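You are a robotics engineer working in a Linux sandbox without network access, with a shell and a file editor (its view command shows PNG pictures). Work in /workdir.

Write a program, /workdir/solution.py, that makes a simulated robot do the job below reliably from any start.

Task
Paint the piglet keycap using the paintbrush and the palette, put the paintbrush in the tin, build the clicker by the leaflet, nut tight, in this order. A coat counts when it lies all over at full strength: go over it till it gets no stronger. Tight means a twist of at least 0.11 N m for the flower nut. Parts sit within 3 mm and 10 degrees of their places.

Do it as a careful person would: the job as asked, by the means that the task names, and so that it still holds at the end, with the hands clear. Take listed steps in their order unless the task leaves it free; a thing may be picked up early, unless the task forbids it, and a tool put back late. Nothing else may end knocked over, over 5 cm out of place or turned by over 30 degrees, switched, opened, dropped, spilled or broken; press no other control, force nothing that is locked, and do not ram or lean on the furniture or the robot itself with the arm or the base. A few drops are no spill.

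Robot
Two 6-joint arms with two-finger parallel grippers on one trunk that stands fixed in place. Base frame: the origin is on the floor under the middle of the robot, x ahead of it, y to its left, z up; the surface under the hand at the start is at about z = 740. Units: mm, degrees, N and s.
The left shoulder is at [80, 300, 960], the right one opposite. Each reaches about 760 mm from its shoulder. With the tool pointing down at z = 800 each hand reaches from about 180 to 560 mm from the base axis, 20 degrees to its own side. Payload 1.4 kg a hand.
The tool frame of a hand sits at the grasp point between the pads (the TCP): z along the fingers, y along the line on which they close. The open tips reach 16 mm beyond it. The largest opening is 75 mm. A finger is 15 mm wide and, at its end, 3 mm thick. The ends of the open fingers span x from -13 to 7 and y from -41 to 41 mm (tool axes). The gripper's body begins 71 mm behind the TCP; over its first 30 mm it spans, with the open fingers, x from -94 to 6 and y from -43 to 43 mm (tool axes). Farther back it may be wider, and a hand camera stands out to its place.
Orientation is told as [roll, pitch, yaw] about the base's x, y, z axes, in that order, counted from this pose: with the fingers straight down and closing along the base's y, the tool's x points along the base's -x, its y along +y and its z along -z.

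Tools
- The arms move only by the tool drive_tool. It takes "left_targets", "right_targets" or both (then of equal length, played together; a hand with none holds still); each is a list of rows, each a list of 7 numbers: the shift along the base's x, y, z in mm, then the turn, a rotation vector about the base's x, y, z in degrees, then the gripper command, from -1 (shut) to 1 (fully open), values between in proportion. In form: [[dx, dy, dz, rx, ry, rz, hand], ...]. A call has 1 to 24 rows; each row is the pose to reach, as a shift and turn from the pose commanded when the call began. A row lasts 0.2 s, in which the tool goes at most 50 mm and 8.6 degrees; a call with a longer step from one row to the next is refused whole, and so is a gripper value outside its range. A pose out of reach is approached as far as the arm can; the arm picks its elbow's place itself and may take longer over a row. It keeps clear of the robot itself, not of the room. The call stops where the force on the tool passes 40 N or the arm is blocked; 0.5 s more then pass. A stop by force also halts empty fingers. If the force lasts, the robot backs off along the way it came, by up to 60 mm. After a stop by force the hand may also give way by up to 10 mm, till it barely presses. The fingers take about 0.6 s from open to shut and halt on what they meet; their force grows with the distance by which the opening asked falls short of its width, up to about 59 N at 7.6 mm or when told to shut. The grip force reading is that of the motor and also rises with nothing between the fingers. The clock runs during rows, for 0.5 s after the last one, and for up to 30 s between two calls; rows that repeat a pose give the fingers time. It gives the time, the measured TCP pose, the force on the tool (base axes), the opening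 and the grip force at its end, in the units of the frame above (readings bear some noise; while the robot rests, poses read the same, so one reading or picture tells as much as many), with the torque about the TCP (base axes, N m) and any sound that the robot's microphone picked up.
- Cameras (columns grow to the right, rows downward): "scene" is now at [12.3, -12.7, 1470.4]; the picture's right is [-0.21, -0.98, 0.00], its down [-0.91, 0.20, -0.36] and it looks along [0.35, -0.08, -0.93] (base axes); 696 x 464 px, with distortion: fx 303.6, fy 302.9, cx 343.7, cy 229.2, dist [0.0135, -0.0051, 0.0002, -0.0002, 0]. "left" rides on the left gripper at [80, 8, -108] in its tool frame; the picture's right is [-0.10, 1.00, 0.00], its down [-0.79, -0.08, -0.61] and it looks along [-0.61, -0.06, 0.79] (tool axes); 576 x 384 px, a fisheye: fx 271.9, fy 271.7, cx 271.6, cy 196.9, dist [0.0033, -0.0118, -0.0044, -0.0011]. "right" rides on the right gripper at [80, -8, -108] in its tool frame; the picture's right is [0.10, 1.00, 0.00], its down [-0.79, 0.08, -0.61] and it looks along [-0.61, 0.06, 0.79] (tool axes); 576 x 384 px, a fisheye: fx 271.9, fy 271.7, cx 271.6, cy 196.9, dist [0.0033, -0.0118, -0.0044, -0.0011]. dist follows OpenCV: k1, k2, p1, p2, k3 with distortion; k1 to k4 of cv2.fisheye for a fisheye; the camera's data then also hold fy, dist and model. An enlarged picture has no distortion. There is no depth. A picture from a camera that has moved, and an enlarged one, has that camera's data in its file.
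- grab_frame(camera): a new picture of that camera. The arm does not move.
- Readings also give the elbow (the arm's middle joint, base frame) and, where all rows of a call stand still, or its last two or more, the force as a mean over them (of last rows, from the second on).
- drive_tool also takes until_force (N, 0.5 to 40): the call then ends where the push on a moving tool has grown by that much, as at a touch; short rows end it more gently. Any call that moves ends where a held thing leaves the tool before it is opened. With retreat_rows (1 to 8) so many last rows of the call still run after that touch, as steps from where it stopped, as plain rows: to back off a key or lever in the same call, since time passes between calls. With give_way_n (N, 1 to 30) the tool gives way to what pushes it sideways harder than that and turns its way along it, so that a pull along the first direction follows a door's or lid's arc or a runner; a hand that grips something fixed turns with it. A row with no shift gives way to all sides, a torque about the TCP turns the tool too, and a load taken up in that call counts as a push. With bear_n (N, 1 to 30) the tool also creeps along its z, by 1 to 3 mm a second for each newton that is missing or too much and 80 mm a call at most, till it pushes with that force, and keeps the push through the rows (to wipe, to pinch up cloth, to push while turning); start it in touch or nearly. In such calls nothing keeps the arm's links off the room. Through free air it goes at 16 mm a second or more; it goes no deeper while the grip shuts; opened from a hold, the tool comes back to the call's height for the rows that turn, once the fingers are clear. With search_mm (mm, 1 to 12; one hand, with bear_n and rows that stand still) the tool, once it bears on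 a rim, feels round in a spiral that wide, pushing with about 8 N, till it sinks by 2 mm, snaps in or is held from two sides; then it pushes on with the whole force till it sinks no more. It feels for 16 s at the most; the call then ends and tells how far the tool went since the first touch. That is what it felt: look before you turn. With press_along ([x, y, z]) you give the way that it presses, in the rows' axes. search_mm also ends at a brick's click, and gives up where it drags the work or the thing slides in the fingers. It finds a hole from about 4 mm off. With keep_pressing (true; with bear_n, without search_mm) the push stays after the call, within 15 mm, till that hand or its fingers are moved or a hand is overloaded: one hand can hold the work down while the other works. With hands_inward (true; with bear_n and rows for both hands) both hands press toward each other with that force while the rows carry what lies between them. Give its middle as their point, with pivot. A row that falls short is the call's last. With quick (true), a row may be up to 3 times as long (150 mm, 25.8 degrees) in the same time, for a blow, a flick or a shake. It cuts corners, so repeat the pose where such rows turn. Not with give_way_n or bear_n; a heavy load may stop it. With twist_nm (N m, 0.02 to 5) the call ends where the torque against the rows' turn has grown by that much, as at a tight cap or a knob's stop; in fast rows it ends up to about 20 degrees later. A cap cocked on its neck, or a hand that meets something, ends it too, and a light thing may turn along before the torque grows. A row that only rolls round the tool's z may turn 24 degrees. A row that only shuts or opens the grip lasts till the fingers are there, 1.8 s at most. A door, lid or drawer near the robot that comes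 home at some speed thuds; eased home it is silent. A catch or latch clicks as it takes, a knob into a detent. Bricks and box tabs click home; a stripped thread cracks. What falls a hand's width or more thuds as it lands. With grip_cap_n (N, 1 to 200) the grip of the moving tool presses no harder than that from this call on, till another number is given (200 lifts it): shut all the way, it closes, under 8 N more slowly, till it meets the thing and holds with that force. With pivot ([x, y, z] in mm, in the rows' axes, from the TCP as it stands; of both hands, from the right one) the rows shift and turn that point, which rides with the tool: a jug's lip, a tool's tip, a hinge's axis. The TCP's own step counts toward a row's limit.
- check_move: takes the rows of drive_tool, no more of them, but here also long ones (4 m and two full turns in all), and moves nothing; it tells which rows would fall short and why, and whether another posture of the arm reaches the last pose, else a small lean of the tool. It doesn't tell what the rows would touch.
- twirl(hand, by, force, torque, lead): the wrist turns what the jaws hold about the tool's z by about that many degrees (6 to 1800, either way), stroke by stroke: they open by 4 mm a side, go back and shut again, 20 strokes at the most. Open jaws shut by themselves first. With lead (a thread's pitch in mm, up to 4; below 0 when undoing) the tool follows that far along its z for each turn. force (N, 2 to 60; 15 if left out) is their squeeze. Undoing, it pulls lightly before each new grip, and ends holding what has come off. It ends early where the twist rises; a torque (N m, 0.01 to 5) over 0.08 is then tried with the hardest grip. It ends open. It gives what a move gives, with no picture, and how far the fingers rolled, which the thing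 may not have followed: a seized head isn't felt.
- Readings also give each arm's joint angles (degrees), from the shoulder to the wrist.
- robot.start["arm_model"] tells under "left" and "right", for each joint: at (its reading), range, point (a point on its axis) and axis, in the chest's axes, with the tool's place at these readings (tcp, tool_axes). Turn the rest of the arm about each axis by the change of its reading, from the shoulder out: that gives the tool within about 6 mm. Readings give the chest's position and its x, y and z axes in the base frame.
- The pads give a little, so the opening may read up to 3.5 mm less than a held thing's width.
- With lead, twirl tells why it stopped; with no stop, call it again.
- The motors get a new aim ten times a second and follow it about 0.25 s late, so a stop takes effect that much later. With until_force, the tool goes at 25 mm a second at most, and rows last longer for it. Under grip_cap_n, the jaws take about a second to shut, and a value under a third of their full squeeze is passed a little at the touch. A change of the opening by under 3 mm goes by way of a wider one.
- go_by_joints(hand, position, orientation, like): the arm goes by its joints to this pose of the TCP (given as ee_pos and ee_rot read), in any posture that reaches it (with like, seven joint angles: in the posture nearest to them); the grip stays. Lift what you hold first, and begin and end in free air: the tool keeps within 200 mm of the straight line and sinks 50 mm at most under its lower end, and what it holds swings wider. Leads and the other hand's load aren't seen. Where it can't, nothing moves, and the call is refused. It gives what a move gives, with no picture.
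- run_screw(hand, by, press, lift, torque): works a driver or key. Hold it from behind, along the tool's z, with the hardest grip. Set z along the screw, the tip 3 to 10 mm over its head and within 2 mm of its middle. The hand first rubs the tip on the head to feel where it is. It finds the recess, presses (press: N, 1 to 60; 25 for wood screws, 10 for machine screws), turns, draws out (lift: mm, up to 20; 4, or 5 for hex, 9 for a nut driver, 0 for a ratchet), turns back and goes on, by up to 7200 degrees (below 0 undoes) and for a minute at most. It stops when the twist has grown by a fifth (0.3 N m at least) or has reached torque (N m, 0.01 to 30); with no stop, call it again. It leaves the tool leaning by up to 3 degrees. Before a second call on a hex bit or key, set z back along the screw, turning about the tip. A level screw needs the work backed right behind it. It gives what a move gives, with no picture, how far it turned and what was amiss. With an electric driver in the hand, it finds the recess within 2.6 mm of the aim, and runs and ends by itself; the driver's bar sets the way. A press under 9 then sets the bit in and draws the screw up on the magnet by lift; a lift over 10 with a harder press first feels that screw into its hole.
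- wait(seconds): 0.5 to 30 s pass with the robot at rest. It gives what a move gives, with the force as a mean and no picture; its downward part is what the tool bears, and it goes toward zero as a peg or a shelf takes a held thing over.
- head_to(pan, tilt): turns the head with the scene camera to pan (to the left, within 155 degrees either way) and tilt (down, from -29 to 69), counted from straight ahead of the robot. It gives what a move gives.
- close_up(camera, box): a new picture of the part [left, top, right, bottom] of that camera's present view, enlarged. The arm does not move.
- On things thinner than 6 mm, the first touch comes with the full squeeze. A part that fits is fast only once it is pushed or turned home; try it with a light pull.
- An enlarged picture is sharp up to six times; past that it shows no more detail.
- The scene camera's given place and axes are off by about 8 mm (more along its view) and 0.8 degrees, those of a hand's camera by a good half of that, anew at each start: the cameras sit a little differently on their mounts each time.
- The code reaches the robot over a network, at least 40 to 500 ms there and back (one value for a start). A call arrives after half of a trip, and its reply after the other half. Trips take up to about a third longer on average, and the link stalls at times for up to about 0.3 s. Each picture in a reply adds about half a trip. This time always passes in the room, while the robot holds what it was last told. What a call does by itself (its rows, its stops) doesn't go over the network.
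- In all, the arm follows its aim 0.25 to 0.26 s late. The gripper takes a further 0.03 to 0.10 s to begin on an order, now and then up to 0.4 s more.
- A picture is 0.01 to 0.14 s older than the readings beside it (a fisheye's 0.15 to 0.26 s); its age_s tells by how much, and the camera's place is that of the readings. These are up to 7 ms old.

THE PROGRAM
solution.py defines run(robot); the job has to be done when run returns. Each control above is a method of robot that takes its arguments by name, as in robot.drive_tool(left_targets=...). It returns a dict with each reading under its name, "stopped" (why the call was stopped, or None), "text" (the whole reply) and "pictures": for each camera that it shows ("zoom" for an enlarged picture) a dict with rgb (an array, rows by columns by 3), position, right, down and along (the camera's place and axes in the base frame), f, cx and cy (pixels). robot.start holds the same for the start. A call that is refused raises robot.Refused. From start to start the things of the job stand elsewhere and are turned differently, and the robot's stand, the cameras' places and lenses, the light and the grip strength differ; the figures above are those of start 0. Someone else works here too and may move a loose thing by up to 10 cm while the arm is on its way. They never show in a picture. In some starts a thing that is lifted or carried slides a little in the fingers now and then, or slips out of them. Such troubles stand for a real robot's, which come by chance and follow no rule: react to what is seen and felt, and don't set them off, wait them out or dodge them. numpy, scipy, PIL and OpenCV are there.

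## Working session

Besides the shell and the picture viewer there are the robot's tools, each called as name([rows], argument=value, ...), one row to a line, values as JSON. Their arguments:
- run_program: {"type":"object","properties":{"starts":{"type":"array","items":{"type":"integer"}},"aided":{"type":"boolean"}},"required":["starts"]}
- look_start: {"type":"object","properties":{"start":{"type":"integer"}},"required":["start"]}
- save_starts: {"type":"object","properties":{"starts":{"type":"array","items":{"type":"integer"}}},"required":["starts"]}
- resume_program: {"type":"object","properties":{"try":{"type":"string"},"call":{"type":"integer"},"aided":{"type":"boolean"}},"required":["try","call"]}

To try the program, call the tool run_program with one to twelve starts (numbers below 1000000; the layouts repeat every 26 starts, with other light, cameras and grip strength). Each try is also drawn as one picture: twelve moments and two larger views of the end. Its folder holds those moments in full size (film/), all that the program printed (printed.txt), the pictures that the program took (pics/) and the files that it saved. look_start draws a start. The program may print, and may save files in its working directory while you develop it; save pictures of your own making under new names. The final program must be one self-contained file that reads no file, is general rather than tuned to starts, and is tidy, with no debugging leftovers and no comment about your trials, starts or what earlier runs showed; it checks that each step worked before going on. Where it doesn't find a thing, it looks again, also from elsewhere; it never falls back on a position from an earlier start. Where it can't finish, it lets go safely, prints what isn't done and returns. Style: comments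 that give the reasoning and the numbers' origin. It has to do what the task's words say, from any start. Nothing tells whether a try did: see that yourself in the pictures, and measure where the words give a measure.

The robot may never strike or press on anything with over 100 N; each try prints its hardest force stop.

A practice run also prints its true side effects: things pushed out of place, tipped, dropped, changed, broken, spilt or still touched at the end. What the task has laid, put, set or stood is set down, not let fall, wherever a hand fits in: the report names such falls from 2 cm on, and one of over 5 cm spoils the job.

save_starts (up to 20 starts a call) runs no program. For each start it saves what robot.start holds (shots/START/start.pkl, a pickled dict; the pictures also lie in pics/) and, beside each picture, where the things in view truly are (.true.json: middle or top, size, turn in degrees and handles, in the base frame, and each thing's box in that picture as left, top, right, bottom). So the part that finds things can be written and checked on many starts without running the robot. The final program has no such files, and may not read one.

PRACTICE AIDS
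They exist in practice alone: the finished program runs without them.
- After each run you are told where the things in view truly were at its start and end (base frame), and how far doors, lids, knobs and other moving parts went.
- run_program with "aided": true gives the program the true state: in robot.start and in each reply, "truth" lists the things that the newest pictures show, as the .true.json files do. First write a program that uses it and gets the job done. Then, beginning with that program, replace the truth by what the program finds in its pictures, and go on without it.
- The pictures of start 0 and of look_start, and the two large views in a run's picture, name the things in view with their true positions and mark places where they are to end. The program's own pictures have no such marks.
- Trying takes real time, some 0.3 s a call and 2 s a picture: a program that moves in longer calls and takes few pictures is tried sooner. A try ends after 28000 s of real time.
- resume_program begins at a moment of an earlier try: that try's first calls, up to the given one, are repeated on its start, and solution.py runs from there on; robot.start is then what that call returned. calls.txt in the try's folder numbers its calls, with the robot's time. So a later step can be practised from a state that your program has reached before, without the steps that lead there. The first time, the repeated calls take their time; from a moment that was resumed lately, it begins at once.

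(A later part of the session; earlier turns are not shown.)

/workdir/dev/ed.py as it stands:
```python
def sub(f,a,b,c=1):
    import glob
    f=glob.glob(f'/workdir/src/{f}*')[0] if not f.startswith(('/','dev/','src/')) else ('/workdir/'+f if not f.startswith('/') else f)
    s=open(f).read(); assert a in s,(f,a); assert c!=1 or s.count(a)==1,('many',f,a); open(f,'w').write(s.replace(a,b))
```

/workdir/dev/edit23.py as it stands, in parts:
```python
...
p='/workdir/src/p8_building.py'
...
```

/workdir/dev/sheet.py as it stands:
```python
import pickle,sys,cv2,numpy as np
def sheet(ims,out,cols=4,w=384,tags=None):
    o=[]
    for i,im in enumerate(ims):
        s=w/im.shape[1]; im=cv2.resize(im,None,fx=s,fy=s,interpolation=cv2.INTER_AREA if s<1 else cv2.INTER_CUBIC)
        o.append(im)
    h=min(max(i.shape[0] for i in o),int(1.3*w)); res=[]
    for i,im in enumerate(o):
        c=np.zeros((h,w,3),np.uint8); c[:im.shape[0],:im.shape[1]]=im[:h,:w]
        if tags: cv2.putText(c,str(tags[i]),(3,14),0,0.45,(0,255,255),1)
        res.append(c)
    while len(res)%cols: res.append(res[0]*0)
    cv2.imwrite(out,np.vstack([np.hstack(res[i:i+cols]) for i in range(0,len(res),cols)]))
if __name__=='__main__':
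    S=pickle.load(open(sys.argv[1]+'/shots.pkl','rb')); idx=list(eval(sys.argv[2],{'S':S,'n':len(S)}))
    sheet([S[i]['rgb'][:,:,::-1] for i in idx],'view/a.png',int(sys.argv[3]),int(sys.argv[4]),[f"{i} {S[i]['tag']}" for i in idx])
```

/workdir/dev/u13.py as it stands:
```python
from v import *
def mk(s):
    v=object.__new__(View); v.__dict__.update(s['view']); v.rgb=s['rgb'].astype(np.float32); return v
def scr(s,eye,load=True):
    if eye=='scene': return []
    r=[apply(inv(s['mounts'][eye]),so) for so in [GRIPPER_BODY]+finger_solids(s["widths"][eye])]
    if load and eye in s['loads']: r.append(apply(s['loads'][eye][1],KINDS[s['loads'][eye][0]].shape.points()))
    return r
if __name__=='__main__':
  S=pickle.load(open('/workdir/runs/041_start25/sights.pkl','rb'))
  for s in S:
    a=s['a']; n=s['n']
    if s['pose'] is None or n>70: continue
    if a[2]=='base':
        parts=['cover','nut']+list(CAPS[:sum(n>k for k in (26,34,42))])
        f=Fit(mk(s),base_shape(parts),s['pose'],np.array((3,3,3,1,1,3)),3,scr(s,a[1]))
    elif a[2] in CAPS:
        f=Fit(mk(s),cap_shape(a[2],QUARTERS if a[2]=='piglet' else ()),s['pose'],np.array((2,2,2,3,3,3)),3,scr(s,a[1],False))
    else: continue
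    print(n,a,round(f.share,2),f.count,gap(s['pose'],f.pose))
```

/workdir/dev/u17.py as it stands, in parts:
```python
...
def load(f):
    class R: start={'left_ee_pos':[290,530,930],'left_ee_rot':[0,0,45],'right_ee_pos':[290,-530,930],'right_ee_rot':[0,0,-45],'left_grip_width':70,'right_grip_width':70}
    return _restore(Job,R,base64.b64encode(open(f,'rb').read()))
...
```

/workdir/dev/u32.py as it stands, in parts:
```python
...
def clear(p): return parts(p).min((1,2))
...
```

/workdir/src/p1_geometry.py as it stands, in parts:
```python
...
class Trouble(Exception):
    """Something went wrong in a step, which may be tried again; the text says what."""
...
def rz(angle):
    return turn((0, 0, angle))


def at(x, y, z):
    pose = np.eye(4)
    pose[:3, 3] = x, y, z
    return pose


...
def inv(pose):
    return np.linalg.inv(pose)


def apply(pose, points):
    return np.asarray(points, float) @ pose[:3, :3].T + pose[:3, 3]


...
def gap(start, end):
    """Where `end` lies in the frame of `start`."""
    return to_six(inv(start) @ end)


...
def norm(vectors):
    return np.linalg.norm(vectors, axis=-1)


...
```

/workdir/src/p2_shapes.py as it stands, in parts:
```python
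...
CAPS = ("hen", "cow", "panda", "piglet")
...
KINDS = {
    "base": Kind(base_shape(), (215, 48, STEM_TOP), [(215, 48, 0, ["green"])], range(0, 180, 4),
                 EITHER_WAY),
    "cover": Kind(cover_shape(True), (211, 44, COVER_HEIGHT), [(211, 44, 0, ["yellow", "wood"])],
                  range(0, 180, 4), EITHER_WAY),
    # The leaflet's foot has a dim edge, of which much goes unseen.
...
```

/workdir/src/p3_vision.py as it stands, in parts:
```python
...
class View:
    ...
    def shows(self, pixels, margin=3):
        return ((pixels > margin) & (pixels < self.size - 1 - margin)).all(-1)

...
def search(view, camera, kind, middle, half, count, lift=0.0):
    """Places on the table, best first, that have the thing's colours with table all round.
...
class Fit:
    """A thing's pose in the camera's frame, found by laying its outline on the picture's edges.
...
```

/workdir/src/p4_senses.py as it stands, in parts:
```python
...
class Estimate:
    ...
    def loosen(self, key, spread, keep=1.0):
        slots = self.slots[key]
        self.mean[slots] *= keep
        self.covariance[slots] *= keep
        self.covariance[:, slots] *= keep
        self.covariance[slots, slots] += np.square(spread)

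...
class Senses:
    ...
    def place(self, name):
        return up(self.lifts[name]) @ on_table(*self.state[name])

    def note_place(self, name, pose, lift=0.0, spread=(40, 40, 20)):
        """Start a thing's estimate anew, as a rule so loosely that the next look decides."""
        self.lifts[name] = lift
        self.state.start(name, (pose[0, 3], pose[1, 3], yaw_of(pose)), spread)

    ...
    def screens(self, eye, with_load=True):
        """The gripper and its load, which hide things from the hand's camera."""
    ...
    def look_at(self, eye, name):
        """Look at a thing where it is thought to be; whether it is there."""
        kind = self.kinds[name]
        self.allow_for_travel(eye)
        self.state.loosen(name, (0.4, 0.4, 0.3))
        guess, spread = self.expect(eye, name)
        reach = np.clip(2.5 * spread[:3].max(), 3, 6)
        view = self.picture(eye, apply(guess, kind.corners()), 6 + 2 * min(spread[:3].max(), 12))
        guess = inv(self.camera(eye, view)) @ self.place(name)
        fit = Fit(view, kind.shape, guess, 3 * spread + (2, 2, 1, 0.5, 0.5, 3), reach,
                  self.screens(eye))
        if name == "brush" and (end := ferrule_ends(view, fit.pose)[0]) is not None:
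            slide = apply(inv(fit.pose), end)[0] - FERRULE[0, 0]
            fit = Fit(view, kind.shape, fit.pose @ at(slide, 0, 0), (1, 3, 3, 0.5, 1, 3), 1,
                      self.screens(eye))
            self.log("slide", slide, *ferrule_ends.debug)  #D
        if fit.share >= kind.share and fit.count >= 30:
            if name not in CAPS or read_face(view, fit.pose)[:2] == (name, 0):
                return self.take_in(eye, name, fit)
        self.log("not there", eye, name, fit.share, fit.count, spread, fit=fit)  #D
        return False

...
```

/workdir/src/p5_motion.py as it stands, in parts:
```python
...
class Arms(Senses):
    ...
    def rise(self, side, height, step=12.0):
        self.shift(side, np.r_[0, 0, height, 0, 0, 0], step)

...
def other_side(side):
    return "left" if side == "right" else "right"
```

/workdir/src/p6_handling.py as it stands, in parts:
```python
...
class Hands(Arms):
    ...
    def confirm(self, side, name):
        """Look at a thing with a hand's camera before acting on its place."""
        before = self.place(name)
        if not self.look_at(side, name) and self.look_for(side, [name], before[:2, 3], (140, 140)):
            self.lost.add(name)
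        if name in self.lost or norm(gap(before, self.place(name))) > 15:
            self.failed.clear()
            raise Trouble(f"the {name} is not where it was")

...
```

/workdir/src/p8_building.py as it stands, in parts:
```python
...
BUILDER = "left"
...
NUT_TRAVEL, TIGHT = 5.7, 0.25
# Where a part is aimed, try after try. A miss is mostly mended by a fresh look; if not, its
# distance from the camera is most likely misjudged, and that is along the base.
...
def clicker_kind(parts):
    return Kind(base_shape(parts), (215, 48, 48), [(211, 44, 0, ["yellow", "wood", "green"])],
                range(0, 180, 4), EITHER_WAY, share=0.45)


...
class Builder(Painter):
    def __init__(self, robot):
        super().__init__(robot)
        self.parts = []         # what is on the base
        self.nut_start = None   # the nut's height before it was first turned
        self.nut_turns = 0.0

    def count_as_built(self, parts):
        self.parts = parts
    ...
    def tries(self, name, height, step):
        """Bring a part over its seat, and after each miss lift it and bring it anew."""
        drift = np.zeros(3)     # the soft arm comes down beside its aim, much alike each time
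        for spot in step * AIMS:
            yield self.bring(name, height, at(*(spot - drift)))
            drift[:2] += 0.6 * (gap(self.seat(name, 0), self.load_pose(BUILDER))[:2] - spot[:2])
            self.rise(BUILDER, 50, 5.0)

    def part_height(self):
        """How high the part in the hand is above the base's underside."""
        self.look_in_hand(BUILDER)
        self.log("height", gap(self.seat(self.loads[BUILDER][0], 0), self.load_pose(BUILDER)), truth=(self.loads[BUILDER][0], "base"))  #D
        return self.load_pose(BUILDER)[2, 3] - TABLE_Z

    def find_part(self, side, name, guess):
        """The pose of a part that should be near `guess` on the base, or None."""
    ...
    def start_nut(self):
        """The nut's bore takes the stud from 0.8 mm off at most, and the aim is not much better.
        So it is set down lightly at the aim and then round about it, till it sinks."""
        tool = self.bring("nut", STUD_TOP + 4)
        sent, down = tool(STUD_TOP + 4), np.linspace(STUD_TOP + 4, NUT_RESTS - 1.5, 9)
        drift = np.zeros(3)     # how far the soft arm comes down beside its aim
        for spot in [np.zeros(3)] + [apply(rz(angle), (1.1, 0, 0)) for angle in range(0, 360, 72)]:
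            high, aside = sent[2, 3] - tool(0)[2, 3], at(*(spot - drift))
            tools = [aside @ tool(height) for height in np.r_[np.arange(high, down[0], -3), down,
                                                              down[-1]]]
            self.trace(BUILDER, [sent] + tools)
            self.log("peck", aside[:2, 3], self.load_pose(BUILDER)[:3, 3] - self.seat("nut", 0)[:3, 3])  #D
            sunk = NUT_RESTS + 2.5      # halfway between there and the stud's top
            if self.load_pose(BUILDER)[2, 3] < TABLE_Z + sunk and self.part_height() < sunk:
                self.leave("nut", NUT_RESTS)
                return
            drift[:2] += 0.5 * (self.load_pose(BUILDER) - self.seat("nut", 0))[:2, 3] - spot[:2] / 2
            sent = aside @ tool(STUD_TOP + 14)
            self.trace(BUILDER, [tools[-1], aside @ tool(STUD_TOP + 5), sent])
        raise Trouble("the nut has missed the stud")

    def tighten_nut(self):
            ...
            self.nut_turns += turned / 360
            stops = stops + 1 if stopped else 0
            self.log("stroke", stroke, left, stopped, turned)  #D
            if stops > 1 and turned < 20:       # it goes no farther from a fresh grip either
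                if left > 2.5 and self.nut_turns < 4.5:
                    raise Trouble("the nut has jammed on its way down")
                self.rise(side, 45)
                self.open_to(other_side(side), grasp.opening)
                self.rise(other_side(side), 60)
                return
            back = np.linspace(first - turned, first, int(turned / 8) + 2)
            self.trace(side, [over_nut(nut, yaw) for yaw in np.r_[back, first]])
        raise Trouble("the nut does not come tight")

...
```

```bash
cd /workdir; cat src/p5*; cat src/header.txt
```

```text
# ---------------------------------------------------------------------------------------------
# Moving the arms clear of things
# ---------------------------------------------------------------------------------------------

# The left hand as balls (x, y, z, radius in the tool's frame): the gripper's round body, its motor
# and the wrist about the roll axis, then the camera, its stalk and its line of sight.
HAND_BALLS = np.array(
    [(-44 + 34 * np.cos(a), 34 * np.sin(a), -78, 18) for a in np.radians(range(0, 360, 45))]
    + [(-44, 0, -118, 36), (-44, 0, -170, 42), (81, 9, -120, 24), (35, 0, -112, 14),
       (56, 5, -71, 0)])
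# The slab that carries the shoulders (middle, half size), as the cameras show its edges.
PLATE = (at(0, 0, 822), np.array([159.0, 450.0, 35.0]))
COLUMN_RADIUS = 47.0        # of the shoulder's column and the upper arm, as check_move shows it
BODY_MARGIN = 6.0           # the soft arm is sent this far beyond where it comes to rest
OPEN, SHUT = 75.0, 0.0
LEAFLET_MARGIN = 12.0       # it is light and tips easily


def finger_balls(width):
    balls = []
    for z in (15.6, 9, 2, -6, -16, -28, -40, -53, -66):
        rear, thick = (np.interp(-z, [-row[0] for row in FINGER], [row[k] for row in FINGER])
                       for k in (1, 2))
        balls += [(x, way * (width + thick) / 2, z - min(thick / 2, 1.5), thick / 2)
                  for x in np.linspace(rear, FINGER_FRONT, 3) for way in (1, -1)]
    return np.array(balls)


def box_distances(box, balls):
    """How far each ball is from a box; below nil inside it."""
    pose, half = box
    beyond = np.abs((balls[:, :3] - pose[:3, 3]) @ pose[:3, :3]) - half
    return norm(np.maximum(beyond, 0)) + np.minimum(beyond.max(1), 0) - balls[:, 3]


def arm_balls(side, q, hand):
    """The forearm, the wrist and the balls `hand`, in the base frame."""
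    elbow, wrist, tool = arm_frames(side, q)
    links = np.vstack([np.linspace(elbow[:3, 3], wrist[:3, 3], 5), apply(wrist, (50, 0, -74))])
    return np.vstack([np.c_[links, np.full(6, 45)], np.c_[apply(tool, hand[:, :3]), hand[:, 3]]])


def hand_balls(side, width):
    return np.vstack([HAND_BALLS * (1, SIDE[side], 1, 1), finger_balls(width)])


def whole_arm(side, q, width):
    return arm_balls(side, q, hand_balls(side, width)[np.r_[:12, 13:67:5]])


def body_clearance(side, q, hand):
    """How far a hand is from the slab, the shoulder's column and its own upper arm."""
    elbow, _, tool = arm_frames(side, q)
    column = arm_root(side)[:3, 3] - np.outer((90, 60, 30), (0, 0, 1))
    shoulder = apply(arm_root(side) @ rz(q[0]), (SHOULDER_OUT, 0, 0))
    upper_arm = np.linspace(shoulder, elbow[:3, 3], 10)[:-2]
    balls = np.c_[apply(tool, hand[:, :3]), hand[:, 3]]
    apart = norm(balls[:, None, :3] - np.vstack([column, upper_arm])) - balls[:, 3:]
    return min(box_distances(PLATE, balls).min(), apart.min() - COLUMN_RADIUS)


class Room:
    """What an arm must keep clear of, with a given opening and load."""

    def __init__(self, arms, side, width, boxes, other_arm, load=None):
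        self.side, self.boxes, self.other_arm = side, boxes, other_arm
        self.joint_error, self.body_margin = arms.joint_error(side), arms.body_margin
        self.hand = hand_balls(side, width)
        self.bare_hand = self.hand[self.hand[:, 3] > 0]
        if load is not None:
            self.hand = np.vstack([self.hand, np.c_[load, np.zeros(len(load))]])

    def clearance(self, q):
        balls = arm_balls(self.side, q, self.hand)
        least = min(box_distances(box, balls).min() for box in self.boxes)
        # Only the fingers and their load come near the table.
        body = balls[:len(balls) - len(self.hand) + len(HAND_BALLS)]
        least = min(least, (body[:, 2] - body[:, 3]).min() - TABLE_Z)
        # The robot stops any move that, by its readings, would meet its own body.
        least = min(least, body_clearance(self.side, q - self.joint_error, self.bare_hand)
                    - self.body_margin)
        if self.other_arm is not None:
            apart = norm(balls[:, None, :3] - self.other_arm[:, :3])
            least = min(least, (apart - balls[:, 3:] - self.other_arm[:, 3]).min() - 15)
        return least

    def ease(self, *tools):
        """How well the arm can take up all these poses, in mm or degrees to spare."""
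        postures = [inverse(self.side, tool) for tool in tools]
        least = min(joint_room(q) for q in postures) - 3        # the readings are off by this
        return least if least <= 0 else min(least, *(self.clearance(q) for q in postures))


class Arms(Senses):
    """Moves by the true poses that Senses gives."""

    def __init__(self, robot):
        super().__init__(robot)
        self.openings = {side: OPEN for side in SIDE}
        self.fixtures = {"plate": PLATE}
        self.grip_widths = {}       # hand: the opening when it took its load
        self.lost = set()           # things to be searched for before they are used
        self.leaflet_margin, self.body_margin = LEAFLET_MARGIN, BODY_MARGIN

    def box(self, name, pose=None):
        pose = self.place(name) if pose is None else pose
        if name == "leaflet":
            lean = np.degrees(np.arctan(LEAFLET_LEAN))
            return pose @ ry(lean) @ at(50, 0, 148), np.array([50, 210, 148]) + self.leaflet_margin
        size = self.kinds[name].size
        return pose @ up(size[2] / 2), size / 2

    def load_points(self, name, hold):
        """Points on the edges of a held thing's box, in the tool's frame."""
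        length, width, height = self.kinds[name].size
        xs = np.linspace(-length / 2, length / 2, int(length / 20) + 2)
        return apply(hold, list(itertools.product(xs, (-width / 2, width / 2), (0, height))))

    def boxes(self, ignore=()):
        boxes = {**self.fixtures, **{name: self.box(name) for name in self.lifts}}
        return [box for name, box in boxes.items() if name not in ignore]

    def room(self, side, width=None, ignore=(), load=None, alone=False, table=False):
        """load: a thing and its pose in the tool's frame. alone: the other arm will make way."""
        boxes = self.boxes(ignore)
        if table:
            boxes.append((up(TABLE_Z - 500), np.array([2000.0, 2000.0, 500.0])))
        other = other_side(side)
        other_arm = None if alone else whole_arm(other, self.joints(other), self.width(other))
        return Room(self, side, self.width(side) if width is None else width, boxes, other_arm,
                    None if load is None else self.load_points(*load))

    def drive(self, side, shifts, **options):
        """Play rows; a stop that was not asked for is trouble."""
        grip = 2 * self.openings[side] / OPEN - 1
        rows = [[*map(float, shift), float(grip)] for shift in shifts]
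        stopped = self.call("drive_tool", **{side + "_targets": rows}, **options)["stopped"]
        if side in self.loads and self.width(side) < self.grip_widths[side] - 4:
            self.lose(side)
        if stopped and not options:
            raise Trouble(f"the {side} arm was stopped: {stopped}")
        if "out of reach" in self.reading["text"]:      # the rows after that one are left out
            self.body_margin += 3 * ("robot's body" in self.reading["text"])
            raise Trouble(f"the {side} arm has come to the end of its reach")
        return stopped

    def lose(self, side):
        name, _ = self.loads[side]
        self.note_place(name, self.camera(side) @ self.loads.pop(side)[1])
        self.lost.add(name)
        raise Trouble(f"the {name} slipped out of the {side} hand")

    def open_to(self, side, width):
        if width != self.openings[side]:
            self.openings[side] = min(width, OPEN)
            self.drive(side, np.zeros((2, 6)))

    def aim(self, side, tool):
        """What the motors read when the tool truly has this pose."""
        return forward(side, inverse(side, tool) - self.joint_error(side))

    def shift_to(self, side, tool):
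        return shift_between(self.read(side), self.aim(side, tool))

    def trace(self, side, tools, **options):
        """Go through poses, a row each, from the first one, which is where the tool was sent."""
        start, *aims = (self.aim(side, tool) for tool in tools)
        return self.drive(side, [shift_between(start, aim) for aim in aims], **options)

    def rise(self, side, height, step=12.0):
        self.shift(side, np.r_[0, 0, height, 0, 0, 0], step)

    def shift(self, side, shift, step=20.0, rest=2, **options):
        """Go in a straight line, `step` mm a row, and rest for the arm to catch up."""
        count = int(np.clip(max(norm(shift[:3]) / step, norm(shift[3:]) / 6) + 1, 1, 24 - rest))
        shares = np.minimum(np.arange(1, count + rest + 1) / count, 1)
        return self.drive(side, shares[:, None] * shift, **options)

    def move(self, side, tool, step=20.0, **options):
        return self.shift(side, self.shift_to(side, tool), step, **options)

    def settle(self, side, tool, within=1.0, tries=5):
        """Bring the tool to a pose within so many mm sideways and twice that in height.

        The joints stick and then jump by millimetres, but they lag alike each time they come
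        down the same way. So each correction is made in a hop of 10 mm.
        """
        for attempt in range(tries):
            shift = self.shift_to(side, tool)
            miss = max(norm(shift[:2]), abs(shift[2]) / 2, 1.5 * norm(shift[3:]))
            if miss < within and attempt:
                return
            if miss > 10:
                self.shift(side, shift, 10.0)
                continue
            share = 1.0 if miss > 1.5 else 0.7
            self.drive(side, [share * shift + (0, 0, hop, 0, 0, 0)
                              for hop in (10, 10, 7.5, 5, 2.5, 0, 0)])

    def route(self, side, goal, room):
        """Postures from here to the goal: as low as leaves 15 mm, drawn in or out if need be."""
        start, best = self.tool(side), None
        ends = [inverse(side, start), inverse(side, goal)]
        # The first and last legs need be no freer than their ends are.
        first, last = (min(15, room.clearance(q) - 1) for q in ends)
        for inward, rise in itertools.product((0, 70, -50, 150, -100), (0, 15, 30, 50, 80, 130)):
            height = min(start[2, 3], goal[2, 3]) + rise
            corners = []
            for end, q in zip((start, goal), ends):
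                back = apply(rz(q[0]), (-inward, 0, max(0, height - end[2, 3])))
                corners.append(inverse(side, at(*back) @ end))
            if min(map(joint_room, corners)) < min(0, *map(joint_room, ends)):
                continue
            legs = [self.leg(side, a, b) for a, b in
                    zip([ends[0], *corners], [*corners, ends[1]])]
            spare = min(room.clearance(q) - need for leg, need in zip(legs, (first, 15, last))
                        for q in np.linspace(leg[0], leg[-1], 2 * len(leg)))
            if best is None or spare > best[0]:
                best = spare, legs
            if spare >= 0:
                break
        self.log("route", side, inward, rise, best and best[0])  #D
        if best is None or best[0] < -9:
            raise Trouble(f"the {side} arm has no free way")
        # Each leg begins with its corner once more, so that the trailing arm does not cut it.
        return [q for leg in best[1] if np.abs(leg[0] - leg[-1]).max() > 0.01 for q in leg]

    @staticmethod
    def leg(side, start, end):
        """Even steps in the joints, within a row's 50 mm and 8.6 degrees."""
        tools = [forward(side, q) for q in np.linspace(start, end, 9)]
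        steps = np.array([shift_between(a, b) for a, b in zip(tools, tools[1:])])
        count = int(8 * max(norm(steps[:, :3]).max() / 35, norm(steps[:, 3:]).max() / 7)) + 1
        return np.linspace(start, end, count + 1)

    def travel(self, side, goal):
        load = (self.loads[side][0], self.hold(side)) if side in self.loads else None
        postures = self.route(side, goal, self.room(side, load=load, table=True))
        aims = [forward(side, q - self.joint_error(side)) for q in postures + postures[-1:]]
        start = self.read(side)
        for first in range(1, len(aims), 22):
            rows = aims[first:first + 22]
            self.drive(side, [shift_between(start, aim) for aim in rows])
            start = rows[-1]

    def park(self, side):
        if norm(self.shift_to(side, parked(side))[:3]) > 60:
            self.travel(side, parked(side))


def parked(side):
    """Swung out to its side, where the arm hides nothing and leaves the other one free."""
    return at(290, 530 * SIDE[side], 930) @ rz(45 * SIDE[side]) @ DOWN


def other_side(side):
    return "left" if side == "right" else "right"

The left hand shows the piglet's four walls in turn to its own camera while the right hand paints
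them. Then the brush goes into the tin, and the clicker is built as the leaflet shows: cover, nut,
hen, cow, panda, piglet.

The arms are soft, their readings are degrees off, and force is barely felt. So the work goes by
sight: each thing's outline is fitted in the camera of the hand that is about to handle it, and so
is the thing in the fingers. Each step checks its result, and after trouble it is taken up again
from what is then seen.
```

```bash
cd /workdir; grep -l 'base is not where' runs/0[4-6]*_start*/printed.txt; for d in $(grep -l 'base is not where' runs/0[4-6]*_start*/printed.txt | xargs -n1 dirname); do echo == $d; [ -f $d/log.txt ] && grep -B6 -A3 'base is not where' $d/log.txt | grep -v -E '   >|route|truth' | cut -c1-170 | head -14; done
```

```text
runs/041_start25/printed.txt
runs/054_start7/printed.txt
runs/058_start18/printed.txt
runs/067_start206/printed.txt
== runs/041_start25
[196 1318] in hand left piglet 0.90 120 [ 1.07  0.14  0.2   0.22  0.29 -0.1 ] [0.07 0.1  0.1  0.41 0.15 0.24] [ -1.55  -0.14 -17.05  -0.45   0.35 179.9 ] #47
[199 1326] not there left base 0.43 152 [1.47 2.37 1.49 0.39 0.23 0.47] #48
[201 1326] candidate left base base [337.17  44.7 ] 0.44 155 [np.float64(0.44)] #49
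[201 1326] TROUBLE click the piglet on the base is not where it was 
[201 1326] STEP click the piglet on 
--
[265 1408] see scene base share 0.50 seen 0.83 chi 12 [-1.06  2.29 -0.56  0.13  0.27 -0.53] [0.34 0.36 0.94 0.35 0.26 0.14] #69
[268 1416] not there left base 0.44 150 [1.4  2.3  1.5  0.39 0.23 0.44] #70
[270 1416] candidate left base base [336.34  44.69] 0.43 148 [np.float64(0.43)] #71
[270 1416] TROUBLE click the piglet on the base is not where it was 
[270 1416] STEP click the piglet on 
== runs/054_start7
[411 834] STEP put the cover on 
[413 836] not there left base 0.48 127 [1.44 2.12 1.65 0.38 0.26 0.44] #182
[414 836] TROUBLE put the cover on the base is not where it was 
[414 836] STEP put the cover on 
== runs/058_start18
[459 917] candidate left base base [240.37   1.36] 0.58 167 [np.float64(0.58)] #197
[459 917] see left base share 0.58 seen 0.44 chi 9 [-7.77 -5.93 -0.14  0.34  0.09 -0.22] [0.39 0.32 0.55 0.7  0.3  0.15] #198
[461 920] in hand left nut 0.92 66 [ 0.08 -0.   -0.03  0.01 -0.13 -0.5 ] [0.1  0.1  0.14 0.34 0.33 0.35] [ -0.69   0.12 -16.95  -0.32  -0.72  35.27] #199
[462 920] not there left base 0.48 122 [0.64 0.6  0.46 0.18 0.14 0.34] #200
[464 920] candidate left base base [241.8   2.1] 0.48 111 [np.float64(0.48)] #201
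[464 920] TROUBLE put the nut on the base is not where it was 
[464 920] STEP put the nut on 
== runs/067_start206
[643 1149] in hand left hen 0.80 171 [ 0.68 -0.1   0.89 -0.04  0.57 -0.17] [0.1  0.07 0.13 0.33 0.17 0.25] [  0.35   0.1  -15.46  -0.9   -0.06 179.83] #240
[645 1154] not there left base 0.17 40 [1.82 2.35 1.68 0.38 0.27 0.48] #241
[647 1154] candidate left base base [386.84 -12.11] 0.66 164 [np.float64(0.66)] #242
[647 1154] see left base share 0.66 seen 0.54 chi 499 [37.1   9.47 -3.7   0.94  0.37  0.98] [0.3  0.26 0.49 0.53 0.55 0.16] #243
[647 1154] TROUBLE click the hen on the base is not where it was 
[647 1154] STEP click the hen on 
--
[717 1275] not there left base 0.45 111 [0.55 0.6  0.51 0.17 0.17 0.34] #262
[719 1275] candidate left base base [398.43  14.59] 0.75 158 [np.float64(0.75)] #263
[719 1275] see left base share 0.75 seen 0.45 chi 3395 [-35.76  -0.33  -0.65  -0.35   0.21   0.19] [0.28 0.33 0.87 0.55 0.52 0.2 ] #264
[719 1275] TROUBLE click the hen on the base is not where it was 
[719 1275] STEP click the hen on 
```

```bash
cd /workdir; cat runs/0[3-6]*_start*/printed.txt | grep -v -E 'not where|^Done' | cut -c1-130 | sort | uniq -c | sort -rn | head -40; grep -l 'slipped out' runs/0*_start*/printed.txt
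```

```text
     21 click the piglet on: the piglet is nowhere to be seen
     11 put the nut on: the nut has missed the stud
     10 paint the piglet's first wall: no paint is to be seen on the brush
      8 click the hen on: the left arm has come to the end of its reach
      7 paint the piglet's first wall: the piglet is out of reach
      7 paint the piglet's first wall: the left arm has come to the end of its reach
      7 click the cow on: the cow does not click on
      6 put the cover on: the cover has caught on the switches
      6 paint the piglet's third wall: the right arm has no free way
      5 put the cover on: the cover is out of reach
      5 Not done: paint the piglet's first wall; paint the piglet's second wall; paint the piglet's third wall; paint the piglet's fourth 
      4 tighten the nut: the nut is not on its stud
      4 paint the piglet's first wall: the coat has stopped short of full strength
      4 click the piglet on: the base is nowhere to be seen
      3 tighten the nut: the base has been moved
      3 paint the piglet's second wall: the coat has stopped short of full strength
      3 paint the piglet's first wall: the piglet has been moved
      3 click the piglet on: the piglet has not stayed on its seat
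      3 Not done: click the piglet on; take the hands away
      3 
      2 put the cover on: the cover has been moved
      2 paint the piglet's second wall: no paint is to be seen on the brush
      2 paint the piglet's fourth wall: the coat has stopped short of full strength
      2 paint the piglet's first wall: the right arm has no free way
      2 click the hen on: the left arm was stopped: stopped in row 11 (left hand): the force on the tool passed its limit at 40 N (the rea
      2 click the hen on: the hen has been moved
      2     ~~~~~~~~~~~~~~~~~~~~~~~~~~~~~~~~~~~~~~~~~~^^^
      2     raise Trouble(f"the {name} has been moved")
      1 {'stopped': None, 'clock': 779.3, 'left_ee_pos': [332.3, 87.6, 898.1], 'left_ee_rot': [7.2, 21.0, 81.7], 'left_force': [-0.2, -0.1
      1 {'name': 'flower nut', 'centre': [261.0, -164.0, 785.0], 'size': [27.0, 27.0, 14.0], 'yaw': -75.0, 'tilt': 5, 'foot_top_z': [777.0
      1 tighten the nut: a finger has caught on the nut
      1 the left tool went since the first touch: [-0.8, 0.3, 0.0]
      1 t') or _real_run)(r)
      1 right_mean force: [0.23, -0.17, -0.3]
      1 right_joint angles: [73.3, 5.1, 0.0, 131.8, 12.8, 155.0, 118.2]
      1 right_joint angles: [-47.7, 22.5, 0.0, 88.7, 70.5, 86.8, 0.5]
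      1 right_grip_width: 8.1
      1 right_grip_width: 33.5
      1 right_ft_torque: [0.0, 0.01, -0.03]
      1 right_ft_torque: [-0.01, -0.07, -0.02]
runs/062_start102/printed.txt
runs/063_start102/printed.txt
runs/065_start101/printed.txt
```

```bash
cd /workdir; grep -E 'peck|stud|STEP put the nut|TROUBLE|hover' runs/067_start210/log.txt | sed -n '1,40p' | cut -c1-150; cat dev/u36.py | head -40; cat dev/d.py
```

```text
[440 831] hover cover [-0.44  0.05 42.92 -0.22 -0.11  0.29] 
[445 838] STEP put the nut on 
[461 861] stud 1.00 27 [-0.24  0.49] #202
[466 873] hover nut [  0.51   0.19  42.21  -0.12  -0.04 -15.09] 
[467 876] peck [0. 0.] [ 1.18 -0.32 36.44] 
[469 881] peck [0.51 0.16] [ 1.8  -0.45 36.63] 
[471 886] peck [-0.6   1.43] [ 0.18  0.2  36.53] 
[473 890] peck [-1.75  1.45] [-0.76  0.95 36.55] 
[475 895] peck [-1.82  0.01] [-1.25  0.25 36.55] 
[477 900] peck [-0.4  -0.84] [ 1.28 -1.03 36.54] 
[478 901] TROUBLE put the nut on the nut has missed the stud 
[479 903] STEP put the nut on 
[485 906] stud 1.00 27 [-0.44  0.36] #206
[487 912] hover nut [  0.38  -0.05  42.07  -0.1   -0.05 -15.04] 
[488 915] peck [0. 0.] [ 0.63 -1.11 36.49] 
[490 919] peck [0.78 0.55] [ 1.73 -0.53 36.39] 
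[492 924] peck [-0.29  1.86] [-0.35  1.19 32.42] 
[635 1278] hover hen [ 0.03 -0.09 45.63 -0.21  0.1  -0.05] 
[677 1357] hover cow [ 0.08 -0.17 45.35  0.07 -0.13 -0.1 ] 
[701 1404] hover panda [-2.01  0.53 43.97  0.03  0.33  0.  ] 
[721 1439] hover piglet [ 0.39  0.31 44.2   0.19  0.01  0.13] 
[733 1463] hover piglet [-1.34 -0.99 45.47 -0.05  0.27 -0.02] 
from u13 import *
import re
from multiprocessing import Pool
def variant(parts,kind):
    s=base_shape(parts)
    if kind=='all': return s
    green=(s.contrasts[:,0]==GREEN).all(1)
    stem=(s.layers==3)
    keep=~green if kind=='nogreen' else ~green&~stem
    for k in ('sections','directions','contrasts','layers'): setattr(s,k,getattr(s,k)[keep])
    return s
def one(d):
    S=pickle.load(open(d+'/sights.pkl','rb')); step={}; st=''
    for l in open(d+'/log.txt'):
        if 'STEP' in l: st=l.split('STEP')[1].strip()
        if m:=re.search(r'#(\d+)',l): step[int(m[1])]=st
    out=[]
    studs={s['n']:s for s in S if s['a'][0]=='stud'}
    for s in S:
        a=s['a']
        if s['pose'] is None or len(a)<3 or a[0] not in('see','not there') or str(a[2])!='base' or a[1]=='scene': continue
        st=step[s['n']]
        if st=='put the nut on': parts=['cover']
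        elif st=='tighten the nut': parts=['cover','nut']
        elif st.startswith('click'): parts=['cover','nut']+list(CAPS[:CAPS.index(st.split()[2])])
        else: continue
        guess=inv(s['cams'][a[1]])@s['places']['base']
        row=[]
        for kind in ('all','nogreen','nostem'):
            f=Fit(mk(s),variant(parts,kind),guess,np.array((4,4,2.5,1,1,4.)),3,scr(s,a[1]))
            g=gap(guess,f.pose); sd=np.sqrt(np.diag(f.covariance))
            e=[np.nan]*2
            if s['n']+1 in studs:
                t=studs[s['n']+1]; P=(STUD_X,0,STUD_TOP)
                a_,b_=apply(t['pose'],P),apply(f.pose,P); e=(b_/b_[2]-a_/a_[2])[:2]*a_[2]
            row.append([f.share,f.count,*g[2:5],*sd[:3],*e])
        out.append((st.split()[0],d[14:],s['n'],np.array(row)))
    return out
if __name__=='__main__':
    with Pool(4) as p: R=sum(p.map(one,sorted(glob.glob('/workdir/runs/058_*'))),[])
"""python3 dev/d.py RUN 'n,n,n-m' cols width : sheet of dbg pictures"""
import sys,glob,cv2,os
sys.path.insert(0,'/workdir/dev')
from sheet import sheet
run=glob.glob('/workdir/runs/'+(sys.argv[1].replace('_','_start') if '_' in sys.argv[1] else sys.argv[1]+'*'))[0]; fs=[]
for p in sys.argv[2].split(','):
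    if p[0].isdigit():
        a,*b=p.split('-')
        for n in range(int(a),int(b[0] if b else a)+1): fs+=glob.glob(f'{run}/dbg/{n:03d}_*')
    else: fs+=sorted(glob.glob(f'{run}/dbg/*{p}*'))
sheet([cv2.imread(f) for f in fs],'/workdir/view/a.png',int(sys.argv[3]),int(sys.argv[4]),[os.path.basename(f)[:-4] for f in fs])
```

```bash
cd /workdir/dev; cat u13.py | head -30; cat > edit24.py <<'EOF'
from ed import sub
sub('p4','''        fit = Fit(view, kind.shape, guess, 3 * spread + (2, 2, 1, 0.5, 0.5, 3), reach,
                  self.screens(eye))
        if name == "brush" and''','''        fits = (Fit(view, kind.shape, guess @ at(0, aside, 0), 3 * spread + (2, 2, 1, 0.5, 0.5, 3),
                    reach, self.screens(eye)) for aside in (0, -8, 8))
        fit = next(fits)
        if name == "base" and fit.share < kind.share:
            # The work on it may have dragged it aside. A search would be less sure, since the
            # base looks the same a switch farther on where neither of its ends shows.
            fit = max(fits, key=lambda fit: fit.share)
        if name == "brush" and''')
sub('p6','''            self.failed.clear()
            raise Trouble(f"the {name} is not where it was")''','''            if name in ("base", "cover"):       # from so near, its place may be a switch out
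                self.lost.add(name)
            self.failed.clear()
            raise Trouble(f"the {name} is not where it was")''')
sub('p8','''                self.rise(other_side(side), 60)
                return
''','''                self.rise(other_side(side), 60)
                self.state.loosen("base", (3, 3, 2))    # both soft arms have given way with it
                return
''')
sub('p8','''# Where a part is aimed, try after try.''','''# The nut's bore takes the stud from 0.8 mm off at most, and the aim is not much better. So it is
# tried at the aim and on rings round it: the first finds the stud within 1.4 mm, both within 2.4.
NUT_SPOTS = [apply(rz(360 * step / count), (radius, 0, 0))
             for radius, count in ((0, 1), (1.1, 5), (2.0, 10)) for step in range(count)]
# Where another part is aimed, try after try.''')
sub('p8','''        """The nut's bore takes the stud from 0.8 mm off at most, and the aim is not much better.
        So it is set down lightly at the aim and then round about it, till it sinks."""
''','''        """Set the nut down lightly on the stud, spot after spot, till it sinks."""
''')
sub('p8','''        for spot in [np.zeros(3)] + [apply(rz(angle), (1.1, 0, 0)) for angle in range(0, 360, 72)]:
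''','''        for spot in NUT_SPOTS if self.nut_has_missed else NUT_SPOTS[:6]:    # first a fresh look
''')
sub('p8','''        raise Trouble("the nut has missed the stud")''','''        self.nut_has_missed = True
        raise Trouble("the nut has missed the stud")''')
sub('p8','''        self.nut_turns = 0.0
''','''        self.nut_turns = 0.0
        self.nut_has_missed = False
''')
EOF
PYTHONPATH=.:$PYTHONPATH python3 edit24.py; grep -n -A4 'Where another part' ../src/p8*
```

```text
from v import *
def mk(s):
    v=object.__new__(View); v.__dict__.update(s['view']); v.rgb=s['rgb'].astype(np.float32); return v
def scr(s,eye,load=True):
    if eye=='scene': return []
    r=[apply(inv(s['mounts'][eye]),so) for so in [GRIPPER_BODY]+finger_solids(s["widths"][eye])]
    if load and eye in s['loads']: r.append(apply(s['loads'][eye][1],KINDS[s['loads'][eye][0]].shape.points()))
    return r
if __name__=='__main__':
  S=pickle.load(open('/workdir/runs/041_start25/sights.pkl','rb'))
  for s in S:
    a=s['a']; n=s['n']
    if s['pose'] is None or n>70: continue
    if a[2]=='base':
        parts=['cover','nut']+list(CAPS[:sum(n>k for k in (26,34,42))])
        f=Fit(mk(s),base_shape(parts),s['pose'],np.array((3,3,3,1,1,3)),3,scr(s,a[1]))
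    elif a[2] in CAPS:
        f=Fit(mk(s),cap_shape(a[2],QUARTERS if a[2]=='piglet' else ()),s['pose'],np.array((2,2,2,3,3,3)),3,scr(s,a[1],False))
    else: continue
    print(n,a,round(f.share,2),f.count,gap(s['pose'],f.pose))
20:# Where another part is aimed, try after try. A miss is mostly mended by a fresh look; if not, its
21-# distance from the camera is most likely misjudged, and that is along the base.
22-AIMS = np.array([(0, 0, 0), (0, 0, 0), (-1, 0, 0), (1, 0, 0), (0, 1, 0), (0, -1, 0), (-2, 0, 0),
23-                 (2, 0, 0)])
24-
```

```bash
cd /workdir/dev; cat > u38.py <<'EOF'
from u13 import *
import re
from multiprocessing import Pool
def multi(view,kind,guess,screens,spread):
    reach=np.clip(2.5*spread[:3].max(),3,6)
    fits=(Fit(view,kind.shape,guess@at(0,a,0),3*spread+(2,2,1,.5,.5,3),reach,screens) for a in (0,-8,8))
    fit=next(fits); first=fit.share
    if fit.share<kind.share: fit=max(fits,key=lambda f:f.share)
    return fit,first
def one(d):
    S=pickle.load(open(d+'/sights.pkl','rb')); step={}; st=''
    for l in open(d+'/log.txt'):
        if 'STEP' in l: st=l.split('STEP')[1].strip()
        if m:=re.search(r'#(\d+)',l): step[int(m[1])]=st
    out=[]; done=set()
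    for s in S:
        a=s['a']
        if s['pose'] is None or len(a)<3 or a[0] not in('see','not there') or str(a[2])!='base' or a[1]!='left': continue
        st=step[s['n']]
        if not st.startswith('click') or st in done: continue
        done.add(st)
        kind=clicker_kind(['cover','nut']+list(CAPS[:CAPS.index(st.split()[2])]))
        spread=np.array([3.5,3.8,1.7,.4,.3,2])
        if a[0]=='not there':
            guess=inv(s['cams']['left'])@s['places']['base']
            f,first=multi(mk(s),kind,guess,scr(s,'left'),spread); print(d,s['n'],first,f.share,gap(guess,f.pose)); continue
        for x,y in ((0,6),(2,-8),(-3,10),(3,-12),(0,14),(6,0),(-8,3),(14,0),(-19,5)):
            f,first=multi(mk(s),kind,s['pose']@at(x,y,0),scr(s,'left'),spread)
            out.append((st.split()[2],x,y,first,f.share,norm(gap(s['pose'],f.pose)[:2])))
    return out
if __name__=='__main__':
    with Pool(4) as p: R=sum(p.map(one,sorted(glob.glob('/workdir/runs/067_*'))),[])
    for xy in dict.fromkeys((r[1],r[2]) for r in R):
        A=np.array([r[3:] for r in R if (r[1],r[2])==xy]); ok=A[:,1]>=.45
        print(xy,'n',len(A),'first accepted',(A[:,0]>=.45).sum(),'accepted',ok.sum(),'wrong >2mm',(ok&(A[:,2]>2)).sum(),np.round(A[ok&(A[:,2]>2)][:6].tolist(),2).tolist())
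EOF
OMP_NUM_THREADS=1 python3 u38.py
```

```text
/workdir/runs/067_start206 241 0.17842323651452283 0.6569037656903766 [ 0.89 -9.57  4.03 -1.06 -0.36 -1.04]
(0, 6) n 47 first accepted 47 accepted 47 wrong >2mm 1 [[0.77, 0.77, 3.0]]
(2, -8) n 47 first accepted 10 accepted 47 wrong >2mm 0 []
(-3, 10) n 47 first accepted 0 accepted 47 wrong >2mm 0 []
(3, -12) n 47 first accepted 0 accepted 47 wrong >2mm 0 []
(0, 14) n 47 first accepted 0 accepted 47 wrong >2mm 1 [[0.12, 0.77, 3.0]]
(6, 0) n 47 first accepted 47 accepted 47 wrong >2mm 2 [[0.73, 0.73, 4.8], [0.77, 0.77, 6.29]]
(-8, 3) n 47 first accepted 42 accepted 45 wrong >2mm 38 [[0.69, 0.69, 7.58], [0.61, 0.61, 4.14], [0.57, 0.57, 8.32], [0.68, 0.68, 7.86], [0.75, 0.75, 7.35], [0.51, 0.51, 7.09]]
(14, 0) n 47 first accepted 24 accepted 24 wrong >2mm 23 [[0.71, 0.71, 6.39], [0.49, 0.49, 12.67], [0.73, 0.73, 7.34], [0.96, 0.96, 14.0], [0.47, 0.47, 13.61], [0.81, 0.81, 14.01]]
(-19, 5) n 47 first accepted 21 accepted 23 wrong >2mm 23 [[0.48, 0.48, 15.45], [0.65, 0.65, 12.69], [0.55, 0.55, 16.38], [0.6, 0.6, 16.99], [0.48, 0.48, 17.07], [0.47, 0.47, 16.11]]
```

```bash
cd /workdir/dev; cat > u39.py <<'EOF'
from u13 import *
import re
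from multiprocessing import Pool
STARTS=[(0,0),(0,-8),(0,8),(-9,0),(9,0)]
def multi(view,kind,guess,screens,spread):
    reach=np.clip(2.5*spread[:3].max(),3,6)
    return [Fit(view,kind.shape,guess@at(x,y,0),3*spread+(2,2,1,.5,.5,3),reach,screens) for x,y in STARTS]
OFFS=((0,0),(2,1),(-3,2),(6,0),(-8,3),(14,0),(-13,-2),(2,-9))
def one(d):
    S=pickle.load(open(d+'/sights.pkl','rb')); step={}; st=''
    for l in open(d+'/log.txt'):
        if 'STEP' in l: st=l.split('STEP')[1].strip()
        if m:=re.search(r'#(\d+)',l): step[int(m[1])]=st
    out=[]; done={}
    if '206' in d: return []
    for s in S:
        a=s['a']
        if s['pose'] is None or len(a)<3 or a[0]!='see' or str(a[2])!='base' or a[1]=='scene': continue
        st=step[s['n']]
        if st=='put the nut on': kind=clicker_kind(['cover'])
        elif st=='tighten the nut': kind=clicker_kind(['cover','nut'])
        elif st.startswith('click'): kind=clicker_kind(['cover','nut']+list(CAPS[:CAPS.index(st.split()[2])]))
        elif st=='put the cover on': kind=KINDS['base']
        else: continue
        done[st]=done.get(st,0)+1
        if done[st]>2: continue
        spread=np.array([1.8,2.3,1.7,.4,.3,.5])
        for x,y in OFFS:
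            F=multi(mk(s),kind,s['pose']@at(x,y,0),scr(s,a[1]),spread)
            out.append((st,d[-3:],s['n'],x,y,kind.share,np.array([(f.share,f.count,norm(gap(s['pose'],f.pose)[:2])) for f in F])))
    return out
if __name__=='__main__':
    with Pool(4) as p: R=sum(p.map(one,sorted(glob.glob('/workdir/runs/067_*'))),[])
    pickle.dump(R,open('/tmp/u39.pkl','wb'))
    for bonus in (9,.1,.05,.02):
      print('bonus',bonus)
      for xy in OFFS:
        rr=[r for r in R if (r[3],r[4])==xy]; acc=wrong=0; w={}
        for r in rr:
            A=r[6]; k=(A[:,0]+np.r_[bonus if A[0,0]>=r[5] else 0,0,0,0,0]).argmax()
            if A[k,0]>=r[5]:
                acc+=1
                if A[k,2]>2: wrong+=1; w[r[0].split()[2]]=w.get(r[0].split()[2],0)+1
        print(' ',xy,len(rr),'accepted',acc,'wrong',wrong,w)
EOF
time OMP_NUM_THREADS=1 python3 u39.py
```

```text
bonus 9
  (0, 0) 153 accepted 153 wrong 0 {}
  (2, 1) 153 accepted 153 wrong 1 {'panda': 1}
  (-3, 2) 153 accepted 153 wrong 1 {'piglet': 1}
  (6, 0) 153 accepted 153 wrong 9 {'cover': 1, 'piglet': 7, 'hen': 1}
  (-8, 3) 153 accepted 153 wrong 81 {'nut': 6, 'hen': 14, 'cow': 19, 'panda': 21, 'piglet': 20, 'cover': 1}
  (14, 0) 153 accepted 152 wrong 66 {'nut': 23, 'cow': 11, 'panda': 13, 'piglet': 18, 'hen': 1}
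  (-13, -2) 153 accepted 153 wrong 59 {'nut': 8, 'cow': 7, 'panda': 22, 'piglet': 22}
  (2, -9) 153 accepted 153 wrong 1 {'panda': 1}
bonus 0.1
  (0, 0) 153 accepted 153 wrong 0 {}
  (2, 1) 153 accepted 153 wrong 2 {'piglet': 1, 'panda': 1}
  (-3, 2) 153 accepted 153 wrong 1 {'piglet': 1}
  (6, 0) 153 accepted 153 wrong 9 {'piglet': 9}
  (-8, 3) 153 accepted 153 wrong 11 {'piglet': 3, 'panda': 3, 'hen': 2, 'nut': 2, 'cow': 1}
  (14, 0) 153 accepted 152 wrong 20 {'piglet': 15, 'panda': 5}
  (-13, -2) 153 accepted 153 wrong 11 {'piglet': 7, 'panda': 4}
  (2, -9) 153 accepted 153 wrong 1 {'panda': 1}
bonus 0.05
  (0, 0) 153 accepted 153 wrong 1 {'piglet': 1}
  (2, 1) 153 accepted 153 wrong 2 {'piglet': 1, 'panda': 1}
  (-3, 2) 153 accepted 153 wrong 1 {'piglet': 1}
  (6, 0) 153 accepted 153 wrong 10 {'piglet': 9, 'panda': 1}
  (-8, 3) 153 accepted 153 wrong 3 {'piglet': 2, 'nut': 1}
  (14, 0) 153 accepted 152 wrong 17 {'piglet': 14, 'panda': 3}
  (-13, -2) 153 accepted 153 wrong 11 {'piglet': 7, 'panda': 4}
  (2, -9) 153 accepted 153 wrong 1 {'panda': 1}
bonus 0.02
  (0, 0) 153 accepted 153 wrong 5 {'panda': 1, 'piglet': 4}
  (2, 1) 153 accepted 153 wrong 9 {'piglet': 7, 'panda': 2}
  (-3, 2) 153 accepted 153 wrong 1 {'piglet': 1}
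  (6, 0) 153 accepted 153 wrong 10 {'piglet': 9, 'panda': 1}
  (-8, 3) 153 accepted 153 wrong 1 {'piglet': 1}
  (14, 0) 153 accepted 152 wrong 16 {'piglet': 13, 'panda': 3}
  (-13, -2) 153 accepted 153 wrong 10 {'piglet': 6, 'panda': 4}
  (2, -9) 153 accepted 153 wrong 1 {'panda': 1}
real	1m15.375s
user	2m26.367s
sys	0m1.867s
```

```bash
cd /workdir/dev; cat > edit25.py <<'EOF'
from ed import sub
sub('p4','''        fits = (Fit(view, kind.shape, guess @ at(0, aside, 0), 3 * spread + (2, 2, 1, 0.5, 0.5, 3),
                    reach, self.screens(eye)) for aside in (0, -8, 8))
        fit = next(fits)
        if name == "base" and fit.share < kind.share:
            # The work on it may have dragged it aside. A search would be less sure, since the
            # base looks the same a switch farther on where neither of its ends shows.
            fit = max(fits, key=lambda fit: fit.share)
''','''        fits = (Fit(view, kind.shape, guess @ at(x, y, 0), 3 * spread + (2, 2, 1, 0.5, 0.5, 3),
                    reach, self.screens(eye)) for x, y in ((0, 0), (0, -8), (0, 8), (-9, 0), (9, 0)))
        fit = next(fits)
        if name == "base" and (fit.share < kind.share or spread[0] > 3):
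            # The work on it may have dragged it beyond one fit's reach. A search is less sure,
            # since the base looks the same a switch farther on where neither of its ends shows.
            other = max(fits, key=lambda fit: fit.share)
            fit = other if other.share > fit.share + 0.1 else fit
''')
sub('p8','''            self.rise(BUILDER, 50, 5.0)

''','''            self.rise(BUILDER, 50, 5.0)
        self.doubt_base()

    def doubt_base(self):
        """After many misses, have the whole base looked at afresh from the head."""
        self.note_place("base", self.place("base"))
        self.lost.add("base")

''')
sub('p8','''        self.nut_has_missed = True
''','''        if self.nut_has_missed:
            self.doubt_base()
        self.nut_has_missed = True
''')
EOF
PYTHONPATH=.:$PYTHONPATH python3 edit25.py; awk 'length>100 && !/#D/ {print FILENAME": "FNR": "length}' ../src/p*; sed -n '/def look_at/,/return False/p' ../src/p4*; cat x43.py; grep KEEP ../runs/067_start206/log.txt | tail -8
```

```text
../src/p4_senses.py: 217: 101
    def look_at(self, eye, name):
        """Look at a thing where it is thought to be; whether it is there."""
        kind = self.kinds[name]
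        self.allow_for_travel(eye)
        self.state.loosen(name, (0.4, 0.4, 0.3))
        guess, spread = self.expect(eye, name)
        reach = np.clip(2.5 * spread[:3].max(), 3, 6)
        view = self.picture(eye, apply(guess, kind.corners()), 6 + 2 * min(spread[:3].max(), 12))
        guess = inv(self.camera(eye, view)) @ self.place(name)
        fits = (Fit(view, kind.shape, guess @ at(x, y, 0), 3 * spread + (2, 2, 1, 0.5, 0.5, 3),
                    reach, self.screens(eye)) for x, y in ((0, 0), (0, -8), (0, 8), (-9, 0), (9, 0)))
        fit = next(fits)
        if name == "base" and (fit.share < kind.share or spread[0] > 3):
            # The work on it may have dragged it beyond one fit's reach. A search is less sure,
            # since the base looks the same a switch farther on where neither of its ends shows.
            other = max(fits, key=lambda fit: fit.share)
            fit = other if other.share > fit.share + 0.1 else fit
        if name == "brush" and (end := ferrule_ends(view, fit.pose)[0]) is not None:
            slide = apply(inv(fit.pose), end)[0] - FERRULE[0, 0]
            fit = Fit(view, kind.shape, fit.pose @ at(slide, 0, 0), (1, 3, 3, 0.5, 1, 3), 1,
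                      self.screens(eye))
            self.log("slide", slide, *ferrule_ends.debug)  #D
        if fit.share >= kind.share and fit.count >= 30:
            if name not in CAPS or read_face(view, fit.pose)[:2] == (name, 0):
                return self.take_in(eye, name, fit)
        self.log("not there", eye, name, fit.share, fit.count, spread, fit=fit)  #D
        return False
def _drop(name, nth=1):
    """practice only: let go of `name` after its nth carry, without telling the job"""
    real=Arms.travel; n=[0]
    def travel(self,side,goal):
        real(self,side,goal)
        if side in self.loads and self.loads[side][0]==name:
            n[0]+=1
            if n[0]==nth:
                _w('INJECT drop',name,self.load_pose(side)[:3,3])
                g=2*(self.width(side)+14)/75-1
                self.call('drive_tool',**{side+'_targets':[[0,0,0,0,0,0,g]]*3})
    Arms.travel=travel
def _more(job,left,until):
    steps=list(job.steps())[-left:]
    while len(steps)>until and job.attempt(*steps[0]):
        del steps[0]; job.done(steps)
def experiment(robot):
    _drop('brush',1)
    job=_go(robot,15,14)
    _drop('piglet',2)
    _more(job,14,13)
[483 783] KEEP 7 call 483
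[510 825] KEEP 6 call 510
[630 1126] KEEP 5 call 630
[731 1294] KEEP 4 call 731
[774 1381] KEEP 3 call 774
[798 1422] KEEP 2 call 798
[820 1459] KEEP 1 call 820
[822 1465] KEEP 0 call 822
```

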